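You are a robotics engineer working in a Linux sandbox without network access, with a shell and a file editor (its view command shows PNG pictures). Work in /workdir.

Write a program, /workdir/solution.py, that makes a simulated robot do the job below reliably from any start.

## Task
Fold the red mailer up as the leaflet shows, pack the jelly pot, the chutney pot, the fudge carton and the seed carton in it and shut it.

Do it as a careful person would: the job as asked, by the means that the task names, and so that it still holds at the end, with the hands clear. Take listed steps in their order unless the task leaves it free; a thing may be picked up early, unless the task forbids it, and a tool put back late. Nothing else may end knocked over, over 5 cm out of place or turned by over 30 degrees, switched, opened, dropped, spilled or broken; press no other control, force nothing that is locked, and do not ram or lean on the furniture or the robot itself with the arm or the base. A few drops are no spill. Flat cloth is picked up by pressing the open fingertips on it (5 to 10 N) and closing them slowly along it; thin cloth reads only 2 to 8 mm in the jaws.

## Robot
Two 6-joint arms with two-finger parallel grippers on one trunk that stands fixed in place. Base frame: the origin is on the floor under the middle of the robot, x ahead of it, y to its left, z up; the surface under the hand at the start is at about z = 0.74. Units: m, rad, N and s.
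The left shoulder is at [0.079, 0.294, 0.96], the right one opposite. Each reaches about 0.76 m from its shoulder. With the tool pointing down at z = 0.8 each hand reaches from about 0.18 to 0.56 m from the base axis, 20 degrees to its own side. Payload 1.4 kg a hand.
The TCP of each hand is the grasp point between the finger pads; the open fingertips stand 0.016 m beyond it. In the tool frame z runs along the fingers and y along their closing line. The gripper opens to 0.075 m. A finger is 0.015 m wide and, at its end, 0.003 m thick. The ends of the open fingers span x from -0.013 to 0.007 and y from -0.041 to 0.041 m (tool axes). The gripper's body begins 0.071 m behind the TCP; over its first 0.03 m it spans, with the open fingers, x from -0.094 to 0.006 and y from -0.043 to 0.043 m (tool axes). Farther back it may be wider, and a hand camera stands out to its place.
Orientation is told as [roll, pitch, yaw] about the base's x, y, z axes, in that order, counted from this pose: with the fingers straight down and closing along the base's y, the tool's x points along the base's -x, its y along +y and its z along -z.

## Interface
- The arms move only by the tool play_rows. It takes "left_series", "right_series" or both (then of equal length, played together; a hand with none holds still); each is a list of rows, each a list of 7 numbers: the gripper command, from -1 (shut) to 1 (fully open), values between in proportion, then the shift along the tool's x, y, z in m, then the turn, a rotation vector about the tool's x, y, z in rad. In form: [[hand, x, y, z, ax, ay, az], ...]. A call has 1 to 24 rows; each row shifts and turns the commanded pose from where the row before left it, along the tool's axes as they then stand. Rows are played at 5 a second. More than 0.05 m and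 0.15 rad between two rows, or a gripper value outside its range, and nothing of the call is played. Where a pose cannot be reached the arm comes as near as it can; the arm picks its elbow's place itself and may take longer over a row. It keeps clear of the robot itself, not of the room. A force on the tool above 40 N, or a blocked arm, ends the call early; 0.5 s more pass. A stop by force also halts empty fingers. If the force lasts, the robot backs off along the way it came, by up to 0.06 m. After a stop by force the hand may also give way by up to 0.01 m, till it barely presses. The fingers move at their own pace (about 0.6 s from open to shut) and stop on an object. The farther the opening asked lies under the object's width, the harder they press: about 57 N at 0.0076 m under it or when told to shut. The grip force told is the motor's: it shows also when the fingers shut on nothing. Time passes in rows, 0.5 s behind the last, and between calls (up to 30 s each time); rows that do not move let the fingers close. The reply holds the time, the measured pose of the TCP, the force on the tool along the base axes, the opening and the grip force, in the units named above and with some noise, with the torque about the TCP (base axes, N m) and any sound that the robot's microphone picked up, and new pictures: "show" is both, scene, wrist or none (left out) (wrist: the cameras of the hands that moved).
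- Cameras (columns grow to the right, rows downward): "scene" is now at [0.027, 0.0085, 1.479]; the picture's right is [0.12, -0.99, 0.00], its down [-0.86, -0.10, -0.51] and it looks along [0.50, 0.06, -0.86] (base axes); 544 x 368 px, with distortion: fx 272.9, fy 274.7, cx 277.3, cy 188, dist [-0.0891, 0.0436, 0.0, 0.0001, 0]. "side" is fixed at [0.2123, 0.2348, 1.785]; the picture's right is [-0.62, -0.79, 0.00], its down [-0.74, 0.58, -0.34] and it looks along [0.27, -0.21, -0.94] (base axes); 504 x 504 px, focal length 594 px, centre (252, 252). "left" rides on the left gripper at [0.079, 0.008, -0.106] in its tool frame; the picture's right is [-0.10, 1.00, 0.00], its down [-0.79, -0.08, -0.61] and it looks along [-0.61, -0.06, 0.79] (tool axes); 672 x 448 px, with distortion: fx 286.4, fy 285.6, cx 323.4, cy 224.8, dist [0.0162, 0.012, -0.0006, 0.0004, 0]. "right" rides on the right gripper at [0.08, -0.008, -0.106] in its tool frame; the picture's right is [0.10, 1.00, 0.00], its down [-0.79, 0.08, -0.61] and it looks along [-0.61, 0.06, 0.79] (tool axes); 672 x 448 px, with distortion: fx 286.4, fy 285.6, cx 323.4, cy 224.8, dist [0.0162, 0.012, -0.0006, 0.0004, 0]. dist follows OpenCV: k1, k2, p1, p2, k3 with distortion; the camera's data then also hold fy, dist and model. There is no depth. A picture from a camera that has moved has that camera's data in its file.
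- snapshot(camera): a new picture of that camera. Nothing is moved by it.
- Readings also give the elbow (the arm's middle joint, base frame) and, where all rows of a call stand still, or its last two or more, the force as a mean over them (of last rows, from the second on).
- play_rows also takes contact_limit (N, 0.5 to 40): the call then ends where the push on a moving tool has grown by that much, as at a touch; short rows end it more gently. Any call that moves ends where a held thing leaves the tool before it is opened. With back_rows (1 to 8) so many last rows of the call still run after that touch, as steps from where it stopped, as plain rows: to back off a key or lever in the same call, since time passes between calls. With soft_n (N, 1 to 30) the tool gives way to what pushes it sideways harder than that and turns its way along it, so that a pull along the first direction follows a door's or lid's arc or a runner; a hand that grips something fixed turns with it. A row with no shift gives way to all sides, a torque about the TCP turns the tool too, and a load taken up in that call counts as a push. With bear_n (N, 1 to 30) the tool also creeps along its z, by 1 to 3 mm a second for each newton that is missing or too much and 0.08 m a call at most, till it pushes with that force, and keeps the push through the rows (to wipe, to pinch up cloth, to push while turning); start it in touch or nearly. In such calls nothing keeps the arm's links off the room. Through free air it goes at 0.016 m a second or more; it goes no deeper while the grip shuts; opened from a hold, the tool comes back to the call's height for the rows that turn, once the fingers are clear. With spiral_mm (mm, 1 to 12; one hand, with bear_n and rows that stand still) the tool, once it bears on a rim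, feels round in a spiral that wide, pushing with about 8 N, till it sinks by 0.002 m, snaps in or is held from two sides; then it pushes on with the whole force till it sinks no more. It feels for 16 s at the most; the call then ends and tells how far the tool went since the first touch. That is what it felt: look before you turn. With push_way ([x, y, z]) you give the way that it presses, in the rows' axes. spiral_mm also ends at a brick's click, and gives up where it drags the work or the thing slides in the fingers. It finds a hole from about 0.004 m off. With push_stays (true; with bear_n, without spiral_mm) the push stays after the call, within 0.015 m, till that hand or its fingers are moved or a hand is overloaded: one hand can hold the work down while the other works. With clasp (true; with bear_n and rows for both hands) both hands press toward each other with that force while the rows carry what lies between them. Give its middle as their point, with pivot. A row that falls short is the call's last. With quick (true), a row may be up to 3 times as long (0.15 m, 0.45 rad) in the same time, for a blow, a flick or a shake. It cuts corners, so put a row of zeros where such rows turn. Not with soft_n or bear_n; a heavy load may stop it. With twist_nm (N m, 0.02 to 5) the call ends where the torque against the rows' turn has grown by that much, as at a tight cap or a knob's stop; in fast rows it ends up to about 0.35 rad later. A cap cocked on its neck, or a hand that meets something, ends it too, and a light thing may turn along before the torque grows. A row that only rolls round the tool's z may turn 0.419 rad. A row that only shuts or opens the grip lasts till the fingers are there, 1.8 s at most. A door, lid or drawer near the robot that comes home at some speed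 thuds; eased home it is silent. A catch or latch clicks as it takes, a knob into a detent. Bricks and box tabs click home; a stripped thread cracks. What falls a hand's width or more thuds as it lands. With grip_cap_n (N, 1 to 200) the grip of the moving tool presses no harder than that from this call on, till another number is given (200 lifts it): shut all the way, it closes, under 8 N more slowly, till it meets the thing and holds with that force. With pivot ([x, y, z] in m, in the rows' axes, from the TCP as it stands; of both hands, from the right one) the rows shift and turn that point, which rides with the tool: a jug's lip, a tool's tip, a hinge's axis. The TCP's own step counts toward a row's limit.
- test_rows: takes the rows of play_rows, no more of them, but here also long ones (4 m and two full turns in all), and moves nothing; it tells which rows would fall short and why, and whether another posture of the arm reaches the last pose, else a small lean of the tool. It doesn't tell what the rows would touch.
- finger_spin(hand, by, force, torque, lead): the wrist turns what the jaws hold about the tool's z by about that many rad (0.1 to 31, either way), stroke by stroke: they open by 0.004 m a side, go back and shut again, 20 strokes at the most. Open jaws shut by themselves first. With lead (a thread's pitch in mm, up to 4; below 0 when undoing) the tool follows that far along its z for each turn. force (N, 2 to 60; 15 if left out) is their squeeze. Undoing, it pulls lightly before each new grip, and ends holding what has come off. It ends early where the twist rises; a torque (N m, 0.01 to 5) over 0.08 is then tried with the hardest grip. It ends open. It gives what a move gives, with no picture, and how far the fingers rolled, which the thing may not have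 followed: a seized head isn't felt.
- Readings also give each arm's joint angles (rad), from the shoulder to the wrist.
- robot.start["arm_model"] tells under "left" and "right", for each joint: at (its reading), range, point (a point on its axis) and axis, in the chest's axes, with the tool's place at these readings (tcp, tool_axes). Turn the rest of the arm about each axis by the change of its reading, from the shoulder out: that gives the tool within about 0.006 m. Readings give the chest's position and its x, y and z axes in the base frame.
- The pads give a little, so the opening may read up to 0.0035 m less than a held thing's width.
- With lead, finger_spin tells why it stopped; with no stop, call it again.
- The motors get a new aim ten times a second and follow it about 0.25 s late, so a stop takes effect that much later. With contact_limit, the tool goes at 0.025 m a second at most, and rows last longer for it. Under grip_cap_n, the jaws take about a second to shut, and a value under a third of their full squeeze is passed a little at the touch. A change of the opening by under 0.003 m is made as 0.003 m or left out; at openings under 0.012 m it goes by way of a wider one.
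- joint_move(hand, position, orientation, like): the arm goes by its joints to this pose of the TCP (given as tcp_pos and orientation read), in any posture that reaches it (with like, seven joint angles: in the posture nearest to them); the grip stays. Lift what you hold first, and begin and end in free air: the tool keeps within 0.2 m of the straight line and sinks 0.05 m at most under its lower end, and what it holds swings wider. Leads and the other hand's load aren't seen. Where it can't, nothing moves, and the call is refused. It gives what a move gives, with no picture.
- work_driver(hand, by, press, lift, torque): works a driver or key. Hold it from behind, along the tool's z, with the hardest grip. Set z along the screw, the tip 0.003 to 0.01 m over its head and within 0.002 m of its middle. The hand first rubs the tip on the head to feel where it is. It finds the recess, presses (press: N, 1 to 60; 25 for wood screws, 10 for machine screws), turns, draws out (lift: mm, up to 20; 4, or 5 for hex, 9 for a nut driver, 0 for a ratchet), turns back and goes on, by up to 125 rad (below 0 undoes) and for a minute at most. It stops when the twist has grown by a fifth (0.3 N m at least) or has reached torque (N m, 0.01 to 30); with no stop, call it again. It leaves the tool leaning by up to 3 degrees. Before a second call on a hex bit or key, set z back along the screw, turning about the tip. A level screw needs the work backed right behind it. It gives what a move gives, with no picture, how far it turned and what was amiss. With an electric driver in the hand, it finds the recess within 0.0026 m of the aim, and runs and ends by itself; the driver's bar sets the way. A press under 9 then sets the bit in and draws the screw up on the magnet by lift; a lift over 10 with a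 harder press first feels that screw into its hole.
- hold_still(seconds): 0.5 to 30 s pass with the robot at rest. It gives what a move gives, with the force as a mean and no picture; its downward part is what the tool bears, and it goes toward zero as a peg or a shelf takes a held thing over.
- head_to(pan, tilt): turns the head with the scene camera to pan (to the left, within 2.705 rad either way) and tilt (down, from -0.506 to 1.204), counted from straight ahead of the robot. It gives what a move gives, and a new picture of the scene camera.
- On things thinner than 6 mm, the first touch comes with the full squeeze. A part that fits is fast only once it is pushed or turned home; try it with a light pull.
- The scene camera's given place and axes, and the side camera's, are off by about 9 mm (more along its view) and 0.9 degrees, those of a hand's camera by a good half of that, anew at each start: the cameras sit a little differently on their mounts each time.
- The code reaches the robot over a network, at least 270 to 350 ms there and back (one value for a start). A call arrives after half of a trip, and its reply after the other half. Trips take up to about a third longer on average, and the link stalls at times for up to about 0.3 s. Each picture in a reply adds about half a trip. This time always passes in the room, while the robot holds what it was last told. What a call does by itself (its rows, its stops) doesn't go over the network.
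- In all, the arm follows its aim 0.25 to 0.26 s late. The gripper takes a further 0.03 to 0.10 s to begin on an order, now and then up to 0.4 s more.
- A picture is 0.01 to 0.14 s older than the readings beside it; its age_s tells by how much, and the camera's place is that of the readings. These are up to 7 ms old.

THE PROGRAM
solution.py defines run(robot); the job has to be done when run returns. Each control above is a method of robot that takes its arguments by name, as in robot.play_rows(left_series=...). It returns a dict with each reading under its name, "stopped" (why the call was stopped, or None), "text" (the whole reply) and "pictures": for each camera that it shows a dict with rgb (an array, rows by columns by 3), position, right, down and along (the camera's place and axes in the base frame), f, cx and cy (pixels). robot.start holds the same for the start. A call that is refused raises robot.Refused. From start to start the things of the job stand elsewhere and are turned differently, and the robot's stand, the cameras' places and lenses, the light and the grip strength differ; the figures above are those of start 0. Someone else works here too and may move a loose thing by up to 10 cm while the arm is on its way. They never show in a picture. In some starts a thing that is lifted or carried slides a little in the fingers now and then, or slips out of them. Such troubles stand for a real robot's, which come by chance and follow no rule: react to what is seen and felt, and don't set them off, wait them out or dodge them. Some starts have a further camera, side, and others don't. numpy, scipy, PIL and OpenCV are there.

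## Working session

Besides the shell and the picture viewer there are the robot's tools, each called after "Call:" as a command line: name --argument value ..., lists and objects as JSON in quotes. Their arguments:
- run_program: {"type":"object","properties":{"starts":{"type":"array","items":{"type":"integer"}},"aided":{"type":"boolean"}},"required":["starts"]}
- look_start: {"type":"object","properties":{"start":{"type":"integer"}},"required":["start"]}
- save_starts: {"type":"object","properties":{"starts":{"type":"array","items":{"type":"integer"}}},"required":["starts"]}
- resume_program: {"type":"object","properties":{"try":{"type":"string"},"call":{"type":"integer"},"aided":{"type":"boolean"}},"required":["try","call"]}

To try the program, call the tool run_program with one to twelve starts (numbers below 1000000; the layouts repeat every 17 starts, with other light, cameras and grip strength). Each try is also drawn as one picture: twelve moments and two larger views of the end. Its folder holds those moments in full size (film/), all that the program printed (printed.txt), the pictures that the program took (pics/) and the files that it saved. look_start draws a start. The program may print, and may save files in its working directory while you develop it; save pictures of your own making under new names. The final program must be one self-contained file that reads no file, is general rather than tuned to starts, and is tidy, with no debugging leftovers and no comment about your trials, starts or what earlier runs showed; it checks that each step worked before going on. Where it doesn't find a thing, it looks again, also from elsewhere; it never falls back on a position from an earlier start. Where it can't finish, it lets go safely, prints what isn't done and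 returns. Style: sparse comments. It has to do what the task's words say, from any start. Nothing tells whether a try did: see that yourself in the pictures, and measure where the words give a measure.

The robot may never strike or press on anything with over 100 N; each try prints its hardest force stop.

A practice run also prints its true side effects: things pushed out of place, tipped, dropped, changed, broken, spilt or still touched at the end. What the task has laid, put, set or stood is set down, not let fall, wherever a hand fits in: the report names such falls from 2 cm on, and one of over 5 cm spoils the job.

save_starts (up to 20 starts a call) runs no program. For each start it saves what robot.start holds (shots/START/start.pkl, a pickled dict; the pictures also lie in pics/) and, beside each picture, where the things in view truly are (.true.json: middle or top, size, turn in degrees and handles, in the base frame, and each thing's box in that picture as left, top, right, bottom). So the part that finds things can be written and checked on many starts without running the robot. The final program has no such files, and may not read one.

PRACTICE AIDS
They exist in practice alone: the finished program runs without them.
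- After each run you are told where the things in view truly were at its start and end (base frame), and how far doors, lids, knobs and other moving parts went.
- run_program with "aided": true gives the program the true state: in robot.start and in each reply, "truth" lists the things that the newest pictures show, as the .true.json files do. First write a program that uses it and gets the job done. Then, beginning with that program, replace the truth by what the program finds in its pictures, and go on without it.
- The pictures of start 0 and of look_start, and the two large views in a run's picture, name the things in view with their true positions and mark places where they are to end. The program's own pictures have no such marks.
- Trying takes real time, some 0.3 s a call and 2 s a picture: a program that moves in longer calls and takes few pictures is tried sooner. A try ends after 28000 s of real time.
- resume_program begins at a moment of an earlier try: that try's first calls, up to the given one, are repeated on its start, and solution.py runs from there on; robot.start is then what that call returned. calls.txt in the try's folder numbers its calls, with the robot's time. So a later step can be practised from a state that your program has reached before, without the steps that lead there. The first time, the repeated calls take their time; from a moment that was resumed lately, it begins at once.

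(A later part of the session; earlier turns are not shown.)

```bash
cd /workdir && cat src/kin.py src/model.py src/motion.py src/plan.py
```

```text
import re
from contextlib import suppress

import numpy as np
import cv2
from scipy.spatial.transform import Rotation as Rot

R0 = np.diag([-1., 1., -1.])
SIDE = {'left': 1., 'right': -1.}
Q_LO = np.array([-2.583, -1.536, 0.035, -1.536, 0.035, -2.059])
Q_HI = np.array([3.019, 2.059, 3.054, 1.536, 3.107, 2.059])
# What the calibration finds: each camera's shift and turn on its mount, then its arm's errors (see fk).
OFF = {camera: np.zeros(18) for camera in ('left', 'right', 'scene')}
AS_TOLD = np.zeros(18)


def vec(*a):
    return np.array(a, float)


TABLE = .74
U, V, UP = np.eye(3)


def unit(v):
    v = np.asarray(v, float)
    return v / np.linalg.norm(v)


def rotv(v):
    return cv2.Rodrigues(np.asarray(v, float))[0]


def logr(R):
    return Rot.from_matrix(R).as_rotvec()


def rx(deg):
    return rotv([np.radians(deg), 0, 0])


def ry(deg):
    return rotv([0, np.radians(deg), 0])


def rz(deg):
    return rotv([0, 0, np.radians(deg)])


def wrap(a, half=np.pi):
    return (a + half) % (2 * half) - half


def arm_errors(hand, off):
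    """The true joint angles less their readings, and the turn and shift of the whole arm."""
    off = OFF[hand] if off is None else off
    foot, R = vec(.06, .3 * SIDE[hand], .96), rotv(off[15:])
    return off[6:12], R, foot - R @ foot + off[12:15]


def fk(hand, q, links=False, off=None):
    """The TCP pose for joint angles (one set or many), and on request each joint's place and axis."""
    s, (zero, R, t), out = SIDE[hand], arm_errors(hand, off), []
    pts = [(.06, .3 * s, .96), (.08, .3 * s, .96), (.08, .3 * s, 1.224), (.325, .3 * s, 1.284),
           (.399, .3 * s, 1.284), (.399, .3 * s, 1.284)]
    axes = [(0, 0, -s), (0, 1, 0), (0, 1, 0), (0, 1, 0), (0, 0, s), (-s, 0, 0)]
    for p, (x, y, z), d in zip(np.array(pts), axes, (q + zero - [0, 0, np.pi / 2, 0, np.pi / 2, 0]).T):
        K, at = np.array([[0, -z, y], [z, 0, -x], [-y, x, 0]]), R @ p + t
        R = R @ (np.eye(3) + np.sin(d)[..., None, None] * K + (1 - np.cos(d))[..., None, None] * (K @ K))
        t = at - R @ p
        out.append((R @ p + t, R @ vec(x, y, z)))
    pose = R @ vec(.5653, .3 * s, 1.24) + t, R @ np.array([[0, 0, 1.], [0, 1, 0], [-1, 0, 0]])
    return (*pose, out) if links else pose


def ik(hand, p, R, off=None):
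    """Joint angles for a TCP pose and the least room left to a joint's end (rad, below 0: out of reach)."""
    s, (zero, A, t) = SIDE[hand], arm_errors(hand, off)
    p, R = A.T @ (p - t), A.T @ R
    w = p + R @ vec(-.044, 0, -.1663) - vec(.06, .3 * s, .96)
    az = np.arctan2(w[1], w[0])
    T = rotv([0, 0, -az]) @ R
    z = T[:, 2]
    side = np.arcsin(np.clip(z[1], -1, 1))
    pitch = np.arctan2(-z[2], z[0])
    X = rotv([0, 0, -side]) @ rotv([0, -pitch, 0]) @ T[:, 1]
    roll = np.arctan2(X[2], X[1])
    r, h = np.hypot(w[0], w[1]) - .02 - .074 * np.cos(pitch), w[2] + .074 * np.sin(pitch)
    a, b, d = .264, np.hypot(.245, .06), np.hypot(r, h)
    over = max(0., d - (a + b))
    d = min(d, a + b - 1e-9)
    q2 = np.arctan2(r, h) - np.arccos(np.clip((a * a + d * d - b * b) / (2 * a * d), -1, 1))
    q3 = np.pi - np.arccos(np.clip((a * a + b * b - d * d) / (2 * a * b), -1, 1)) + np.arctan2(.06, .245)
    q = vec(-s * az, q2, q3, pitch - q2 - q3 + np.pi / 2, np.pi / 2 + s * side, -s * roll) - zero
    room = min((q - Q_LO).min(), (Q_HI - q).min(), q[2] - .45 - 10 * over)
    return q, room


def jacobian(hand, q, point):
    links = fk(hand, q, True)[2]
    return np.array([np.r_[np.cross(a, point - o), a] for o, a in links]).T


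KP = vec(80, 80, 80, 10, 10, 10)


def loaded(hand, p, R, point, force):
    """The command under which the soft arm stands at p, R while its point pushes with that force."""
    q = ik(hand, p, R)[0]
    return fk(hand, q + jacobian(hand, q, point)[:3].T @ force / KP)


# The mailer. Its frame: u to the right, v toward the lid, w up from the table.
CARD = .003


def _mirror(half):
    return half + [(-u, v) for u, v in reversed(half)]


def _panels():
    notch = [(10.5 * np.sin(a), -116.5 + 10.5 * np.cos(a)) for a in np.radians([15, 45, 70, 90])]
    corner = [(62 + 25 * np.cos(a), 259.5 + 25 * np.sin(a)) for a in np.radians([0, 22, 45, 68, 90])]
    ear = [(100, 62.5), (149, 62.5), (154, 66), (154, 99.5), (128.5, 113.5), (100, 115.5)]
    out = {'base': (None, (0, 59), (-1, 0), _mirror([(103, -59), (103, 59)])),
           'front': ('base', (0, -59), (-1, 0), _mirror(notch + [(100, -116.5), (100, -59)])),
           'back': ('base', (0, 59), (1, 0), _mirror([(100, 59), (100, 117.2)])),
           'lid': ('back', (0, 117.2), (1, 0), _mirror([(92, 117.2), (92, 232)])),
           'tuck': ('lid', (0, 232), (1, 0), _mirror([(87, 232)] + corner))}
    for s, n in ((1, 'R'), (-1, 'L')):
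        for name, parent, at, poly in (
                ('fear', 'front', 100, [(u, -v) for u, v in ear]),
                ('bear', 'back', 100, ear),
                ('outer', 'base', 103, [(103, -60.5), (161.2, -60.5), (161.2, 60.5), (103, 60.5)]),
                ('top', 'outer' + n, 161.2, [(161.2, -56.5), (168, -56.5), (168, 56.5), (161.2, 56.5)]),
                ('inner', 'top' + n, 168, [(168, -56), (222.5, -53.5), (222.5, 53.5), (168, 56)]),
                ('wing', 'lid', 92, [(92, 119.5), (102, 123), (112, 131), (122, 142), (133, 157), (140, 170),
                                     (140, 208), (92, 225)])):
            out[name + n] = (parent, (s * at, 0), (0, -s), [(s * u, v) for u, v in poly])
    table = {}
    for name, (parent, at, axis, poly) in out.items():
        poly = np.array(poly, float) / 1000
        if cv2.contourArea(poly.astype(np.float32), True) < 0:
            poly = poly[::-1]
        table[name] = (parent, vec(at[0] / 1000, at[1] / 1000, CARD / 2), vec(*axis, 0), poly)
    return table


PANELS = _panels()
NAMES = list(PANELS)
SLOTS = [np.array([(s * .093, t * .019), (s * .098, t * .019), (s * .098, t * .043), (s * .093, t * .043)])
         for s in (1, -1) for t in (1, -1)]


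def frames(ang):
    """Each panel's turn and shift from the flat blank, for hinge angles in degrees; the base can tip backward."""
    out = {}
    for name, (parent, at, axis, _) in PANELS.items():
        R, t = out.get(parent, (np.eye(3), np.zeros(3)))
        J = rotv(axis * np.radians(ang.get(name, 0.)))
        out[name] = (R @ J, t + R @ (at - J @ at))
    return out


def inside(poly, pts):
    a, b = poly, np.roll(poly, -1, 0)
    x, y = pts[:, :1], pts[:, 1:2]
    cross = ((a[:, 1] > y) != (b[:, 1] > y)) & (
        x < a[:, 0] + (y - a[:, 1]) * (b[:, 0] - a[:, 0]) / (b[:, 1] - a[:, 1] + 1e-12))
    return cross.sum(1) % 2 == 1


def _edges(step=.004):
    """Points on the panels' edges: panel, the panel whose hinge it is (0 at a cut), place, outward normal."""
    rows = []
    loops = [(k, PANELS[n][3], 1) for k, n in enumerate(NAMES)]
    loops += [(0, p if cv2.contourArea(p.astype(np.float32), True) > 0 else p[::-1], -1) for p in SLOTS]
    for k, poly, sign in loops:
        for a, b in zip(poly, np.roll(poly, -1, 0)):
            size = np.linalg.norm(b - a)
            n = max(1, int(size / step))
            out = sign * vec(b[1] - a[1], a[0] - b[0]) / size
            for p in a + np.outer((np.arange(n) + .5) / n, b - a):
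                across = [max(k, i) for i, name in enumerate(NAMES) if i != k and inside(PANELS[name][3], (p + .0007 * out)[None])[0]]
                if not (abs(p[0]) > .22 and .017 < abs(p[1]) < .045):
                    rows.append((k, max(across, default=0), *p, 0, *out, 0))
    rows = np.array(rows)
    return rows[:, 0].astype(int), rows[:, 1].astype(int), rows[:, 2:5], rows[:, 5:]


EDGE_PANEL, EDGE_HINGE, EDGE_AT, EDGE_OUT = _edges()


def carried_by(hinges):
    """Which panels turn with these hinges."""
    out = {}
    for name, (parent, *_) in PANELS.items():
        out[name] = name in hinges or out.get(parent, False)
    return np.array(list(out.values()))


def first_hit(F, eye, pts, own):
    """How far along the line from the eye to each point (1: at it) another panel than its own is met."""
    hit = np.full(len(pts), np.inf)
    for k, name in enumerate(NAMES):
        R, t = F[name]
        e, P = R.T @ (eye - t), (pts - t) @ R
        f = (np.clip(e[2], .0002, CARD - .0002) - e[2]) / (P[:, 2] - e[2] + 1e-12)
        at, poly = e[:2] + f[:, None] * (P[:, :2] - e[:2]), PANELS[name][3]
        near = np.flatnonzero((f > 0) & (f < hit) & (own != k) & (at > poly.min(0)).all(1) & (at < poly.max(0)).all(1))
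        if len(near):
            near = near[inside(poly, at[near])]
            hit[near] = f[near]
    return hit


class Mailer:
    def __init__(self, o, yaw, ang=None):
        self.o, self.yaw, self.ang = np.array(o, float), float(yaw), {**dict.fromkeys(NAMES, 0.), **(ang or {})}
        self.R = rz(self.yaw)

    def moved(self, x=0., y=0., yaw=0., **hinges):
        return Mailer(self.o + (x, y, 0), self.yaw + yaw, {k: a + hinges.get(k, 0.) for k, a in self.ang.items()})

    def world(self, pts):
        return self.o + np.asarray(pts, float) @ self.R.T

    def local(self, pts):
        return (np.asarray(pts, float) - self.o) @ self.R


def place(F, panel, flat):
    R, t = np.array([F[n][0] for n in NAMES]), np.array([F[n][1] for n in NAMES])
    return np.einsum('nij,nj->ni', R[panel], flat) + t[panel]


TIP = vec(0, 0, .016)
OPEN = .075
PLAY = np.radians([.18, .04, .03, .03, .05, .07])
LEAD = np.radians([.17, .6, .4, .28, .37, .3]) + PLAY


def sd(deg):
    return np.sin(np.radians(deg))


def cd(deg):
    return np.cos(np.radians(deg))


def tool(tip, along, camera, at=TIP):
    """The TCP pose that puts the hand's point `at` on tip, with the fingers along and the camera toward camera."""
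    z = unit(along)
    x = unit(camera - z * (z @ camera))
    R = np.c_[x, np.cross(z, x), z]
    return tip - R @ at, R


class Trouble(Exception):
    """The job cannot go on."""


class Mishap(Trouble):
    """A step went wrong and may be tried again."""


class Arms:
    """Plays ways, lists of (position, axes) or (position, axes, opening), leading each joint by its friction."""

    def __init__(self, robot):
        self.robot, self.now, self.clicks = robot, robot.start, 0
        self.aim, self.sent, self.lead, self.trail = {}, {}, {}, {hand: [] for hand in SIDE}
        for hand in SIDE:
            self.anew(hand)
        self.gap = {h: min(OPEN, self.opening(h)) for h in SIDE}

    def anew(self, hand):
        self.lead[hand] = np.zeros(6)
        self.aim[hand], self.sent[hand] = self.pose(hand), self.reading(hand)

    def note(self, reply):
        self.now = reply
        self.clicks += str(reply.get('heard')).count('click')

    def reading(self, hand):
        return (np.array(self.now[hand + '_tcp_pos'], float),
                Rot.from_euler('xyz', self.now[hand + '_orientation']).as_matrix() @ R0)

    def joints(self, hand):
        return ik(hand, *self.reading(hand), off=AS_TOLD)[0] - PLAY * self.lead[hand] / LEAD

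    def pose(self, hand):
        return fk(hand, self.joints(hand))

    def point(self, hand, at=TIP):
        p, R = self.pose(hand)
        return p + R @ at

    def opening(self, hand):
        return self.now[hand + '_finger_gap']

    def _steps(self, ways, step, turn):
        at = {h: (*self.aim[h], self.gap[h]) for h in ways}
        out = {h: [] for h in ways}
        for k in range(max(len(w) for w in ways.values())):
            to = {h: (*w[min(k, len(w) - 1)], at[h][2])[:3] for h, w in ways.items()}
            spin = {h: logr(at[h][1].T @ to[h][1]) for h in ways}
            n = max(max(np.linalg.norm(to[h][0] - at[h][0]) / step, np.linalg.norm(spin[h]) / turn) for h in ways)
            n = max(1, int(np.ceil(n - 1e-6)))
            for h in ways:
                (p, R, _), (p1, R1, gap) = at[h], to[h]
                a, b = p + R @ TIP, p1 + R1 @ TIP
                for f in np.arange(1, n + 1) / n:
                    Rf = R @ rotv(spin[h] * f)
                    out[h].append((a + (b - a) * f - Rf @ TIP, Rf, gap))
            at = to
        return out

    def _row(self, hand, p, R, gap):
        q = ik(hand, p, R)[0]
        self.lead[hand] = np.clip(self.lead[hand] + np.clip(2 * (q - ik(hand, *self.aim[hand])[0]), -LEAD, LEAD), -LEAD, LEAD)
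        (p0, A), (p1, B) = self.sent[hand], fk(hand, q + self.lead[hand], off=AS_TOLD)
        shift, spin = [v * min(1, most / (np.linalg.norm(v) + 1e-9)) for v, most in ((A.T @ (p1 - p0), .049), (logr(A.T @ B), .148))]
        self.aim[hand], self.gap[hand], self.sent[hand] = (p, R), gap, (p0 + A @ shift, A @ rotv(spin))
        return [float(a) for a in (np.clip(2 * gap / OPEN - 1, -1, 1), *shift, *spin)]

    def play(self, ways, step=.033, turn=.125, carrying=False, **options):
        steps, k = self._steps(ways, step, turn), 0
        while k < len(next(iter(steps.values()))):
            series = {h + '_series': [self._row(h, *r) for r in rows[k:k + 24]] for h, rows in steps.items()}
            self.note(self.robot.play_rows(**series, **options))
            k += 24
            why = self.now['stopped'] or 'out of reach' * ('out of reach' in self.now['text'])
            if why:
                for h in SIDE:
                    if h in ways or f'({h} hand)' in why:
                        self.anew(h)
                emptied = re.search(r'in row (\d+)[^:]*: the held thing left', why)
                if carrying or not emptied:
                    raise Mishap(why.split(';')[0])
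                k += int(emptied[1]) - 25
        for h in ways:
            self.trail[h].append((*self.pose(h), self.gap[h]))

    def align(self, hand):
        """Takes the place where the hand hangs in free air for the one that it was sent to."""
        self.aim[hand], self.sent[hand] = self.pose(hand), fk(hand, self.joints(hand) + self.lead[hand], off=AS_TOLD)

    def settle(self, hand, within=.002, **options):
        """Makes up, in free air, for what the hand stands off its aim."""
        for _ in range(2):
            p, R = self.aim[hand]
            if np.linalg.norm(p + R @ TIP - self.point(hand)) > within:
                self.align(hand)
                self.move(hand, (p, R), (p, R), **options)

    def move(self, hand, *way, **options):
        self.play({hand: list(way)}, **options)

    def swing(self, hand, *corners):
        """A way through sets of joint angles, along which the joints turn evenly."""
        q0, way, self.trail[hand] = ik(hand, *self.aim[hand])[0], [], []
        for q1 in corners:
            Q = np.linspace(q0, q1, 9)
            p, R = fk(hand, Q)
            steps = np.linalg.norm(np.diff(p, axis=0), axis=1) / .031, [np.linalg.norm(logr(A.T @ B)) / .12 for A, B in zip(R, R[1:])]
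            way += list(zip(*fk(hand, np.linspace(q0, q1, int(8 * np.max(steps)) + 2)[1:]))) + [fk(hand, q1)]
            q0 = q1
        return way

    def raised(self, hand, by):
        p, R = self.pose(hand)
        return p + UP * by, R

    def lacking(self, hand, tip):
        """The force that would bring the fingertips from where they are to tip."""
        J = jacobian(hand, self.joints(hand), self.point(hand))[:3]
        return np.linalg.solve(J / KP @ J.T + np.eye(3) / 1500, tip - self.point(hand))

    def push(self, hand):
        """The force that the fingertips put on things, from how far the joints lag."""
        q = self.joints(hand)
        trust = 1 / vec(.45, 1.2, .6, .07, .07, .05)
        J = jacobian(hand, q, self.point(hand))[:3].T * trust[:, None]
        return np.linalg.lstsq(J, KP * (ik(hand, *self.sent[hand], off=AS_TOLD)[0] - self.lead[hand] - q) * trust, rcond=None)[0]


# Solids are boxes with rounded edges: middle, axes, half sizes, rounding.
TOP = (vec(.6, 0, TABLE - .1), np.eye(3), vec(.45, .9, .1), 0)
TRUNK = (vec(.03, 0, .885), np.eye(3), vec(.13, .4, .045), .012)
NEIGHBOURS = [(vec(.5, s * .95, TABLE), np.eye(3), vec(.5, .28, .15), 0) for s in (1, -1)]
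LINKS = ((2, 3, .045), (3, 4, .04))
LEVER = vec(.42, .42, .36, .25, .2, .12)
MARGIN = .02


def bounds(points, R, rounding=0.):
    low, high = (points @ R).min(0), (points @ R).max(0)
    return R @ (low + high) / 2, R, (high - low) / 2, rounding


def panel_solids(m):
    out = {}
    for name, (R, t) in frames(m.ang).items():
        flat = np.array([(u, v, w) for u, v in PANELS[name][3] for w in (0, CARD)])
        out[name] = bounds(m.world(flat @ R.T + t), m.R @ R)
    return out


def good_solid(name, at, yaw):
    size = vec(*GOODS[name][0])
    return at + UP * size[2] / 2, rz(yaw), size / 2, 0


def leaflet_solid(foot):
    across = unit(np.r_[foot[1] - foot[0], 0])
    slope = unit(np.cross(across, UP) + UP)
    ends = np.c_[foot, [TABLE, TABLE]] + np.outer((-.02, .02), across)
    return bounds(np.r_[ends, ends + .35 * slope], np.c_[slope, across, np.cross(slope, across)], .004)


def arm_solids(hand, q, gap):
    """An arm as the other one must avoid it; the robot itself keeps the two further apart than they could be."""
    p, R, links = fk(hand, q, True)
    out = [bounds(hull, R, .004 if k < 4 else .018) for k, hull in enumerate(hand_hulls(p, R, gap))]
    for i, j, radius in ((1, 2, .05), *LINKS):
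        along = unit(links[j][0] - links[i][0])
        axes = np.c_[along, links[1][1], np.cross(along, links[1][1])]
        out.append(bounds(np.array([links[i][0], links[j][0]]), axes, radius + .018))
    return out


def hand_points(gap):
    out = []
    for hull in hand_hulls(np.zeros(3), np.eye(3), gap):
        grid = hull.reshape(2, 2, 2, 3)
        for axis in range(3):
            ends = np.moveaxis(grid, axis, 0)
            n = int(np.linalg.norm(ends[1] - ends[0], axis=-1).max() / .027) + 2
            grid = np.moveaxis(np.linspace(ends[0], ends[1], n), 0, axis)
        out.append(grid.reshape(-1, 3))
    return np.vstack(out)


class Space:
    """The room that a hand has among solids; load: points of what it holds, in the tool's frame."""

    def __init__(self, hand, gap, solids, load=()):
        self.hand, self.points = hand, np.vstack([hand_points(gap), *load])
        self.radii = np.r_[np.full(len(self.points), .002), np.repeat([r for *_, r in LINKS], 6)]
        self.middle, self.axes, self.half, self.rounding = map(np.array, zip(*solids))

    def gaps(self, Q):
        """The distance from each solid, for each set of joint angles."""
        p, R, links = fk(self.hand, Q, True)
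        arm = [np.linspace(links[i][0], links[j][0], 6, axis=1) for i, j, _ in LINKS]
        pts = np.concatenate([p[:, None] + self.points @ R.transpose(0, 2, 1), *arm], 1).astype(np.float32)
        out = []
        for middle, axes, half in zip(self.middle, self.axes, self.half):
            beyond = np.maximum(np.abs((pts - middle) @ axes) - half, 0)
            out.append((np.sqrt(np.einsum('...i,...i', beyond, beyond)) - self.radii).min(1))
        return np.array(out).T - self.rounding

    def room(self, *poses):
        """The least room, in m, that the hand has at these poses; a joint's end counts too."""
        Q, free = zip(*[ik(self.hand, *pose[:2]) for pose in poses])
        return min(self.gaps(np.array(Q)).min(), .2 * (min(free) - .02))

    def route(self, q0, q1):
        """The corners of a short free way in joint space, or None. Near its ends it may pass closer."""
        hand, ends, rng = self.hand, np.array([q0, q1]), np.random.default_rng(0)
        tight, tips = self.gaps(ends), fk(hand, ends)[0]
        tight = np.minimum(.7 * tight, tight - .001)

        def between(a, b, step):
            return np.linspace(a, b, int(np.linalg.norm((b - a) * LEVER) / step) + 2)[1:]

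        def toward(a, b):
            """The free part of the straight way from a to b, and whether that is all of it."""
            Q = between(a, b, .012)
            gone = np.linalg.norm(fk(hand, Q)[0][:, None] - tips, axis=2)
            free = (self.gaps(Q) > np.minimum((tight + .25 * gone[..., None]).min(1), MARGIN)).all(1)
            return (Q, True) if free.all() else (Q[:max(0, free.argmin() - 1)], False)

        def grow(tree, target):
            way = min(tree, key=lambda way: np.linalg.norm((way[-1] - target) * LEVER))
            Q, there = toward(way[-1], target)
            tree += [way + [q] for q in Q[::-1][::5][::-1]]
            return there

        def shortened(way):
            out, left = way[:1], [q for a, b in zip(way, way[1:]) for q in between(a, b, .04)]
            while left:
                k = next((k for k in range(len(left) - 1, 0, -1) if toward(out[-1], left[k])[1]), 0)
                out, left = out + [left[k]], left[k + 1:]
            return out

        if toward(q0, q1)[1]:
            return [q1]
        trees = [[q0]], [[q1]]
        backs = [(k, *ik(hand, p + way * d, R)) for d in (.05, .11, .18) for k, (p, R) in enumerate(zip(*fk(hand, ends)))
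                 for way in (UP, -R[:, 2], vec(0, SIDE[hand], .3))]
        spread = np.linspace(.05, .2, 300)[:, None] * (1, .7, .7, .7, .7, .4) / LEVER
        Q = q0 + (q1 - q0) * rng.uniform(0, 1, (300, 1)) + rng.normal(0, spread)
        Q = np.clip(Q, np.maximum(Q_LO + .06, (-9, -9, .55, -9, -9, -9)), Q_HI - .06)
        for k, target in [(k, q) for k, q, room in backs if room > .03] + [(i % 2, q) for i, q in enumerate(Q)]:
            grow(trees[k], target)
            if grow(trees[1 - k], trees[k][-1][-1]):
                return shortened(shortened(trees[0][-1] + trees[1][-1][-2::-1])[::-1])[-2::-1]
        return None
```

```bash
cd /workdir && cat src/job.py src/goods.py src/drag.py
```

```text
OTHER = {'left': 'right', 'right': 'left'}
# The fingertips' x, y toward the hand's side and height; where the fingers come from (0: that side, 90: the robot),
# their tilt, and where the camera points.
ASIDE = (.24, .54, .22, 150, 12, 150)
SURVEY = ((.33, .17, .19, 0, 0, 90), (.42, .2, .17, 20, 15, 0), (.4, .2, .1, 0, 40, 0), (.42, -.02, .11, 10, 45, 0),
          (.38, 0, .1, 20, 15, 10), (.36, .15, .12, 45, 30, 45), (.43, -.03, .12, 70, 35, 70), (.41, .03, .1, 90, 28, 90),
          (.38, .13, .11, 90, 25, 90), (.37, .16, .09, 0, 45, 90), (.44, .14, .1, 10, 25, 60), (.27, .2, .1, 10, 10, 10))


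def leaning(out, tilt):
    """The direction of fingers that come from the side `out`, tilted from the vertical."""
    return -out * sd(tilt) - UP * cd(tilt)


def stance(hand, x, y, z, source, tilt, camera):
    out, camera = [vec(-sd(a), SIDE[hand] * cd(a), 0) for a in (source, camera)]
    return tool(vec(x, SIDE[hand] * y, TABLE + z), leaning(out, tilt), camera)


class Job:
    def __init__(self, robot):
        self.robot, self.arms = robot, Arms(robot)
        self.box, self.table, self.goods, self.packed, self.holds = None, None, {}, {}, {}
        self.known = {'base': 0.}

    def view(self, camera):
        return View(camera, self.robot.snapshot(camera=camera)['pictures'][camera], self.arms)

    def wait(self, seconds):
        self.arms.note(self.robot.hold_still(seconds=seconds))

    def pose(self, tip, along, camera, at=TIP):
        """A hand pose given in the mailer's frame."""
        m = self.box
        return tool(m.world(tip), m.R @ np.asarray(along, float), m.R @ np.asarray(camera, float), at)

    def space(self, hand, gap=None, without=(), load=()):
        a, other = self.arms, OTHER[hand]
        things = {name: good_solid(name, *place) for name, place in self.goods.items()}
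        things.update(panel_solids(self.box) if self.box else {})
        solids = [TOP, TRUNK, *NEIGHBOURS] + [solid for name, solid in things.items() if name not in without]
        solids += [leaflet_solid(self.table.foot)] if self.table else []
        solids += arm_solids(other, a.joints(other), a.opening(other)) if other not in without else []
        return Space(hand, a.opening(hand) if gap is None else gap, solids, load)

    def travel(self, hand, pose, **known):
        """Takes the hand to a pose round all that stands in the way. Its fingers close first, or open last."""
        self.let_go(hand)
        a, carrying = self.arms, 'load' in known
        gap = min(a.gap[hand], pose[2]) if len(pose) > 2 else a.gap[hand]
        corners = self.space(hand, None if carrying else gap, **known).route(a.joints(hand), ik(hand, *pose[:2])[0])
        if corners is None:
            raise Mishap(f'the {hand} hand finds no free way')
        way = [(*p, gap) for p in [a.aim[hand]] * int(gap < a.gap[hand] - .02) + a.swing(hand, *corners)]
        a.move(hand, *way, *[pose] * (3 if len(pose) > 2 and pose[2] > gap + .003 else 1), carrying=carrying)

    def let_go(self, hand, by=.065):
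        """Takes a hand off the part of the mailer that it holds, if any."""
        a, part = self.arms, self.holds.pop(hand, None)
        p, R = a.pose(hand)
        if part == 'base':
            a.move(hand, a.raised(hand, .004), a.raised(hand, by), step=.02)
        elif part:
            a.move(hand, (p, R), *[(p, R, .032)] * 2)
            a.move(hand, (p - R[:, 2] * by, R), step=.02, grip_cap_n=200)

    def withdraw(self):
        """Takes the hands back the way they came, a holding hand last, and aside."""
        a = self.arms
        for hand in sorted(SIDE, key=self.holds.__contains__):
            with suppress(Mishap):
                if hand in self.holds:
                    self.let_go(hand)
                else:
                    a.move(hand, a.raised(hand, .004), *a.trail[hand][::-1], step=.02)
                a.move(hand, *[a.raised(hand, .01)] * 2, grip_cap_n=200)
                a.align(hand)
        self.aside()

    def until(self, done, act, failure, *guesses, tries=3):
        """Repeats a step till it is seen to be done. Guesses: the hinge angles that it should leave, or else might."""
        for left in range(tries, -1, -1):
            try:
                if done():
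                    return
                if left:
                    act()
                    if guesses:
                        self.look(*guesses)
            except Mishap as mishap:
                print(f'Trying again: {mishap}')
                print('   at', ' '.join(f'{f.name}:{f.lineno}' for f in __import__('traceback').extract_tb(mishap.__traceback__)[1:]))  #D
                self.withdraw()
                self.look(*guesses, {})
        raise Trouble(failure)

    def views(self):
        near = [hand for hand in SIDE if np.linalg.norm(self.arms.point(hand) - self.box.o) < .4]
        return [self.view(camera) for camera in ['scene'] + near]

    def look(self, *guesses):
        """Follows the mailer in new pictures. A half raised lid may tip it backward."""
        m = Mailer(self.box.o, self.box.yaw, {**self.box.ang, **self.known})
        guesses = [{name: a for name, a in g.items() if name not in self.known} for g in guesses or [{}]]
        if not self.holds:
            guesses += [{**g, 'base': 32} for g in guesses if 20 < g.get('back', m.ang['back']) < 42]
        self.box = track(m, self.views(), guesses, self.known)

    def approach(self, hand, pose):
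        """Travels to pose(), which goes by the mailer, and makes sure that the mailer has not been moved meanwhile."""
        for _ in range(3):
            before = self.box
            self.travel(hand, pose())
            self.look()
            if np.linalg.norm(self.box.o - before.o) < .012:
                return
        raise Mishap('the mailer does not stay in its place')

    def look_at_blank(self):
        views = self.views()
        for guess in (self.box, find_blank(views[0]) or self.box):
            m = fit(guess, views[:1], dict(x=.04, y=.04, yaw=15), (30, 16, 8, 4))
            m = fit(m, views, dict(x=.01, y=.01, yaw=3))
            print('blank', m.share)  #D
            if m.share > .4:
                self.box = m
                return
        self.aside()
        view = self.overview()
        self.box = fit(self.box, [view], dict(x=.02, y=.02, yaw=4))

    def aside(self, *hands):
        for hand in hands or SIDE:
            for _ in range(3):
                with suppress(Mishap):
                    self.travel(hand, stance(hand, *ASIDE))
                    break
                print('no way aside', hand)  #D
                with suppress(Mishap):
                    self.arms.move(hand, self.arms.raised(hand, .04), step=.015)
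            else:
                raise Mishap(f'the {hand} hand cannot get out of the way')

    def overview(self):
        """Finds the flat blank and the table with the head's camera."""
        for pan, tilt in ((0, 1.), (.3, 1.1), (-.3, .85)):
            self.robot.head_to(pan=pan, tilt=tilt)
            view = self.view('scene')
            blank = find_blank(view)
            if blank:
                self.box, self.table = blank, Table(view)
                return view
        raise Trouble('the flat mailer is not to be seen')

    def calibrate(self):
        """Finds the errors of arms and cameras from many views of the flat blank."""
        self.aside()
        for _ in range(3):
            views, before = [self.overview()], self.box
            for hand in SIDE:
                for place in SURVEY:
                    pose = (*stance(hand, *place), OPEN)
                    if self.space(hand, OPEN).room(pose) > .005:
                        self.travel(hand, pose)
                        views.append(self.view(hand))
                self.aside(hand)
            views.append(self.overview())
            if np.linalg.norm(self.box.o - before.o) > .012 or abs(wrap(self.box.yaw - before.yaw, 180)) > 5:
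                continue
            tips = {hand: fingertips([v for v in views if v.name == hand]) for hand in SIDE}
            tips = {hand: px for hand, px in tips.items() if px is not None}
            self.box = fit(self.box, views, dict(x=.03, y=.03, yaw=4), (48, 32, 20, 12, 6, 3), tips)
            for hand in SIDE:
                self.arms.anew(hand)
            if self.box.share > .45:
                self.table = Table(views[-1])
                return
        raise Trouble('the cameras do not agree on where the mailer is')


GRASP = vec(-.002, 0, .008)
# Each good's place in the tray and the tilts of the fingers that can set it there.
SLOTS_IN_TRAY = {'jelly pot': ((-.046, .028), (35, 38)), 'chutney pot': ((-.046, -.021), (22, 27)),
                 'fudge carton': ((.052, .002), (28, 33, 38)), 'seed carton': ((.003, .002), (28, 33, 38))}


def gripping(name, at, heading, tilt, up=0.):
    """The hand at a good that stands on `at`, its fingers pointing toward heading and its camera back."""
    ahead = vec(cd(heading), sd(heading), 0)
    return tool(at + UP * (.004 + .45 * GOODS[name][0][2] + up), leaning(-ahead, tilt), -ahead, GRASP)


def bearing(hand, at):
    return np.degrees(np.arctan2(at[1] - .3 * SIDE[hand], at[0] - .06))


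class Handling(Job):
    def find_goods(self, *wanted):
        """Looks for the goods that are not packed yet, from further places while a wanted one is missing. True if none is."""
        names, self.goods = [name for name in GOODS if name not in self.packed], {}
        looks = [('scene', None)] + [(hand, (x, y, .18, 90, tilt, 90)) for x, y, tilt in ((.36, .42, 5), (.5, .25, 15), (.3, .2, 0)) for hand in SIDE]
        for camera, place in looks:
            if place:
                self.travel(camera, (*stance(camera, *place), OPEN))
            for name, (at, yaw) in find_goods(self.view(camera), self.table, names).items():
                if all(np.linalg.norm(at - other) > .036 for other, _ in self.goods.values()):
                    self.goods.setdefault(name, (at, yaw))
            if place:
                self.aside(camera)
            if all(name in self.goods for name in wanted or names):
                return True
        return False

    def grips(self, name, tilts, crosswise=False):
        """The ways to grip a good, best first: hand, heading, tilt and the width between the jaws."""
        (at, yaw), (length, width, _), out = self.goods[name], GOODS[name][0], []
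        hand = 'left' if at[1] > 0 else 'right'
        radial = bearing(hand, at)
        if 'pot' in name:
            ways = [(radial + turn, width) for turn in range(-105, 106, 15)]
        else:
            ways = [(yaw + turn, length if turn % 180 else width) for turn in range(0, 360, 90 if crosswise else 180)]
        for heading, size in ways:
            space = self.space(hand, min(OPEN, size + .028), without=(name,))
            for tilt in tilts:
                room = space.room(*[gripping(name, at, heading, tilt, up) for up in (.012, .04, .07)])
                if room > .003:
                    out.append((min(room, .012) - 4e-5 * (abs(wrap(heading - radial, 180)) + abs(tilt - 20)) - .3 * (size - width), hand, heading, tilt, size))
        return [way[1:] for way in sorted(out, reverse=True)]

    def take(self, name, hand, heading, tilt, size):
        """Grips a good and lifts it. Returns where it stood and the hand's heading there."""
        a, (seen, yaw), gap = self.arms, self.goods[name], min(OPEN, size + .028)
        self.travel(hand, (*gripping(name, seen, heading, tilt, .06), gap))
        miss, at, turned = match_good(self.view(hand), name, seen)
        turn = wrap(turned - yaw, 90)
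        print(name, 'miss', miss, at - seen, turn, heading, tilt)  #D
        if miss > .35 or abs(turn) > 12 or np.abs(at - seen).max() > .017:
            raise Mishap(f'the {name} is no longer where it was')

        def over(up, gap):
            return (*gripping(name, at, heading + turn, tilt, up), gap)

        a.move(hand, over(.045, gap))
        a.settle(hand)
        a.move(hand, *[over(up, gap) for up in (.032, .02, .011, .005, .001, 0)])
        a.move(hand, *[over(0, 0)] * 3, grip_cap_n=14)
        a.trail[hand] = [over(.06, gap)]
        say(self, 'gripped', [hand])  #D
        if abs(a.opening(hand) - size) > .006:
            raise Mishap(f'the {name} is not in the fingers')
        a.move(hand, *[over(.03, 0)] * 2, step=.015, carrying=True)
        del self.goods[name]
        return at, heading + turn

    def set_down(self, name, hand, tilt, size, at, heading, high):
        """Carries the held good to that high over `at`, lowers it and lets go."""
        a, (length, width, height) = self.arms, GOODS[name][0]
        p, R = gripping(name, np.zeros(3), 0, tilt)
        load = [(vec(x * (length + width - size), y * size, z * height) / 2 - p) @ R for x in (-1, 0, 1) for y in (-1, 0, 1) for z in (0, 2)]

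        def over(up):
            return gripping(name, at, heading, tilt, up)

        self.travel(hand, over(high), load=load)
        a.settle(hand, carrying=True)
        a.move(hand, *map(over, (high, .022, .013, .007, .002, -.002, -.002)), step=.015, carrying=True)
        say(self, 'down', [hand])  #D
        if a.opening(hand) < size - .012:
            raise Mishap(f'the {name} has slipped out')
        if a.pose(hand)[0][2] > over(.022)[0][2]:
            raise Mishap(f'the {name} does not go down')
        above = (*a.raised(hand, max(high + .005, .05)), size + .009)
        a.trail[hand] = [above]
        a.move(hand, a.pose(hand), *[(*a.pose(hand), size + .009)] * 3)
        a.move(hand, above, step=.025, grip_cap_n=200)

    def carry(self, name, way, place, high):
        """Takes a good to place(), a point and a heading. If that fails, it is put back."""
        a, (hand, _, tilt, size) = self.arms, way
        origin = self.take(name, *way)
        try:
            self.set_down(name, hand, tilt, size, *place(), high)
        except Mishap:
            if a.gap[hand] == 0 and a.opening(hand) > size - .012:
                a.move(hand, a.raised(hand, .004), *a.trail[hand][:1], step=.02)
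                self.set_down(name, hand, tilt, size, *origin, .03)
            raise

    def in_the_way(self, at, margin=0.):
        return (at[0] < .66 and abs(at[1]) < .42 + margin) or np.linalg.norm(at - self.box.o) < .33 + margin

    def parking(self, name, hand, tilt, size):
        """A free place at the side, and the hand's heading there."""
        start, width, out = self.goods[name][0], GOODS[name][0][1], []
        space = self.space(hand, size + .009, without=(name,))
        for x in np.arange(.3, .56, .025):
            for y in np.arange(.45, .58, .025):
                at = vec(x, y * SIDE[hand], TABLE)
                free = min([.11] + [np.linalg.norm(at - other) for n, (other, _) in self.goods.items() if n != name])
                if self.table.holds(at, .055) and not self.in_the_way(at, .025) and free > .085:
                    for turn in (0, -25, 25) if size == width else (-90, 90, -65, 65):
                        heading = bearing(hand, at) + turn
                        cost = np.linalg.norm(at - (.4, .46 * SIDE[hand], TABLE)) + .2 * np.linalg.norm(at - start) - 2 * free + 1e-3 * abs(turn)
                        out.append((cost, at, heading))
        for _, at, heading in sorted(out, key=lambda o: o[0]):
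            if space.room(*[gripping(name, at, heading, tilt, up) for up in (.012, .05)]) > .006:
                return at, heading
        return None

    def park(self, *names):
        """Moves one of these goods to the side, where it is easy to take again."""
        for name in names:
            for tilts in ((10, 20, 30, 40, 0, -30), (44, -40), (48, -50)):
                for way in self.grips(name, tilts, crosswise=True):
                    place = self.parking(name, way[0], *way[2:])
                    if place:
                        self.carry(name, way, lambda: place, .03)
                        self.aside(way[0])
                        return
        raise Trouble(f'the {names[0]} cannot be gripped where it is')

    def make_room(self):
        def crowding():
            return sorted((name for name, (at, _) in self.goods.items() if self.in_the_way(at)), key=lambda n: -abs(self.goods[n][0][1]))

        def clear():
            self.look_at_blank()
            if not self.find_goods():
                raise Mishap('not to be seen: ' + ', '.join(name for name in GOODS if name not in self.goods))
            return not crowding()

        self.until(clear, lambda: self.park(*crowding()), 'the goods cannot be moved out of the way', tries=10)


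def _blank_depth(cell=.002):
    mask = np.zeros((260, 260), np.uint8)
    for *_, poly in PANELS.values():
        cv2.fillPoly(mask, [np.round((poly + (.26, .16)) / cell).astype(np.int32)], 1)
    return cv2.distanceTransform(mask, cv2.DIST_L2, 5) * cell


DEPTH = _blank_depth()


def depth_on_blank(uv):
    i = np.clip(np.round((uv[..., :2] + (.26, .16)) / .002).astype(int), 0, 259)
    return DEPTH[i[..., 1], i[..., 0]]


def pressing(hand, tip):
    out = vec(tip[0] - .06, tip[1] - .3 * SIDE[hand], 0)
    far = np.clip((np.linalg.norm(out) - .4) / .15, 0, 1)
    return tool(tip, vec(0, -.25 * SIDE[hand], -1) + .5 * far * unit(out), -U)


class Dragging(Handling):
    def overlap(self, m):
        """How far a flat blank would reach into the leaflet."""
        rim = m.world(EDGE_AT)
        return (rim[:, 0] - self.table.far(rim[:, 1])).max()

    def strokes(self, shift, turn):
        """Two fingertip paths that drag the blank by shift and turn; the tips slip, so they go twice as far."""
        m, n = self.box, 6
        grid = np.array([(u, v, 0) for u in np.arange(-.21, .22, .02) for v in np.arange(-.1, .28, .02)])
        path = [m.world(grid[depth_on_blank(grid) > .012])]
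        ok = np.ones(len(path[0]), bool)
        for i in range(n):
            o = m.o + shift * i / n
            path.append((path[-1] - o) @ rz(2 * turn / n).T + o + 2 * shift / n)
            after = Mailer(m.o + shift * (i + 1) / n, m.yaw + turn * (i + 1) / n)
            ok &= depth_on_blank(after.local(path[-1])) > .015
        path = np.array(path)
        ok &= self.table.holds(path, .02).all(0) & (np.linalg.norm(path[-1] - path[0], axis=1) < .2)
        can = {}
        for hand in SIDE:
            space = self.space(hand, 0, without=(*NAMES, OTHER[hand]))
            can[hand] = path[:, [k for k in np.flatnonzero(ok) if (path[:, k, 1] * SIDE[hand]).min() > -.15 and
                                 space.room(*[pressing(hand, p + UP * .03) for p in path[::3, k]]) > .012]]
            if not can[hand].size:
                return None
        d = can['left'][:, :, None] - can['right'][:, None]
        apart = np.linalg.norm(d, axis=3).min(0)
        centre = np.linalg.norm((can['left'][0, :, None] + can['right'][0, None]) / 2 - m.world((0, .05, 0)), axis=2)
        score = np.where((d[..., 1].min(0) > .12) & (apart > .17), np.minimum(apart, .26) - .5 * centre, -1)
        i, j = np.unravel_index(score.argmax(), score.shape)
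        return None if score[i, j] < 0 else {'left': can['left'][:, i], 'right': can['right'][:, j]}

    def drag_toward(self, goal):
        a, m = self.arms, self.box
        shift, turn = goal.o - m.o, wrap(goal.yaw - m.yaw, 180)
        say(self, f'drag {shift} {turn:.0f}', [])  #D
        for part in (1, .75, .55, .4, .3, .2, .12):
            over = max(self.overlap(m.moved(*shift[:2] * part * f, turn * part * f)) + .008 for f in (.5, .75, 1))
            step = shift * part - U * max(0, 1.5 * over)
            paths = self.strokes(step, turn * part)
            if paths:
                break
        else:
            raise Trouble('no way to drag the blank')
        a.play({h: a.swing(h, ik(h, *pressing(h, p[0] + UP * .05))[0]) + [(*pressing(h, p[0] + UP * .03), 0)] * 2 for h, p in paths.items()})
        ways = {h: [pressing(h, q - UP * .009) for q in (*p[:-1], p[-1] + .012 * unit(p[-1] - p[-2]))] + [pressing(h, p[-1] + UP * .07)]
                for h, p in paths.items()}
        try:
            a.play(ways, step=.015)
            self.box = m.moved(*step[:2], turn * part)
        except Mishap:
            a.play({h: [a.raised(h, .07)] for h in SIDE}, step=.015)

    def drag(self):
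        """Drags the flat blank to the middle, with its lid toward the left or the right."""
        yaw = 0 if abs(wrap(self.box.yaw, 180)) < 90 else 180
        goal = Mailer((.395, -.02 * cd(yaw), TABLE), yaw)
        goal = goal.moved(x=min(0, -self.overlap(goal) - .01))

        def there():
            self.look_at_blank()
            return np.linalg.norm(goal.o - self.box.o) < .012 and abs(wrap(yaw - self.box.yaw, 180)) < 4

        self.until(there, lambda: self.drag_toward(goal), 'the blank does not come into place', tries=16)
```

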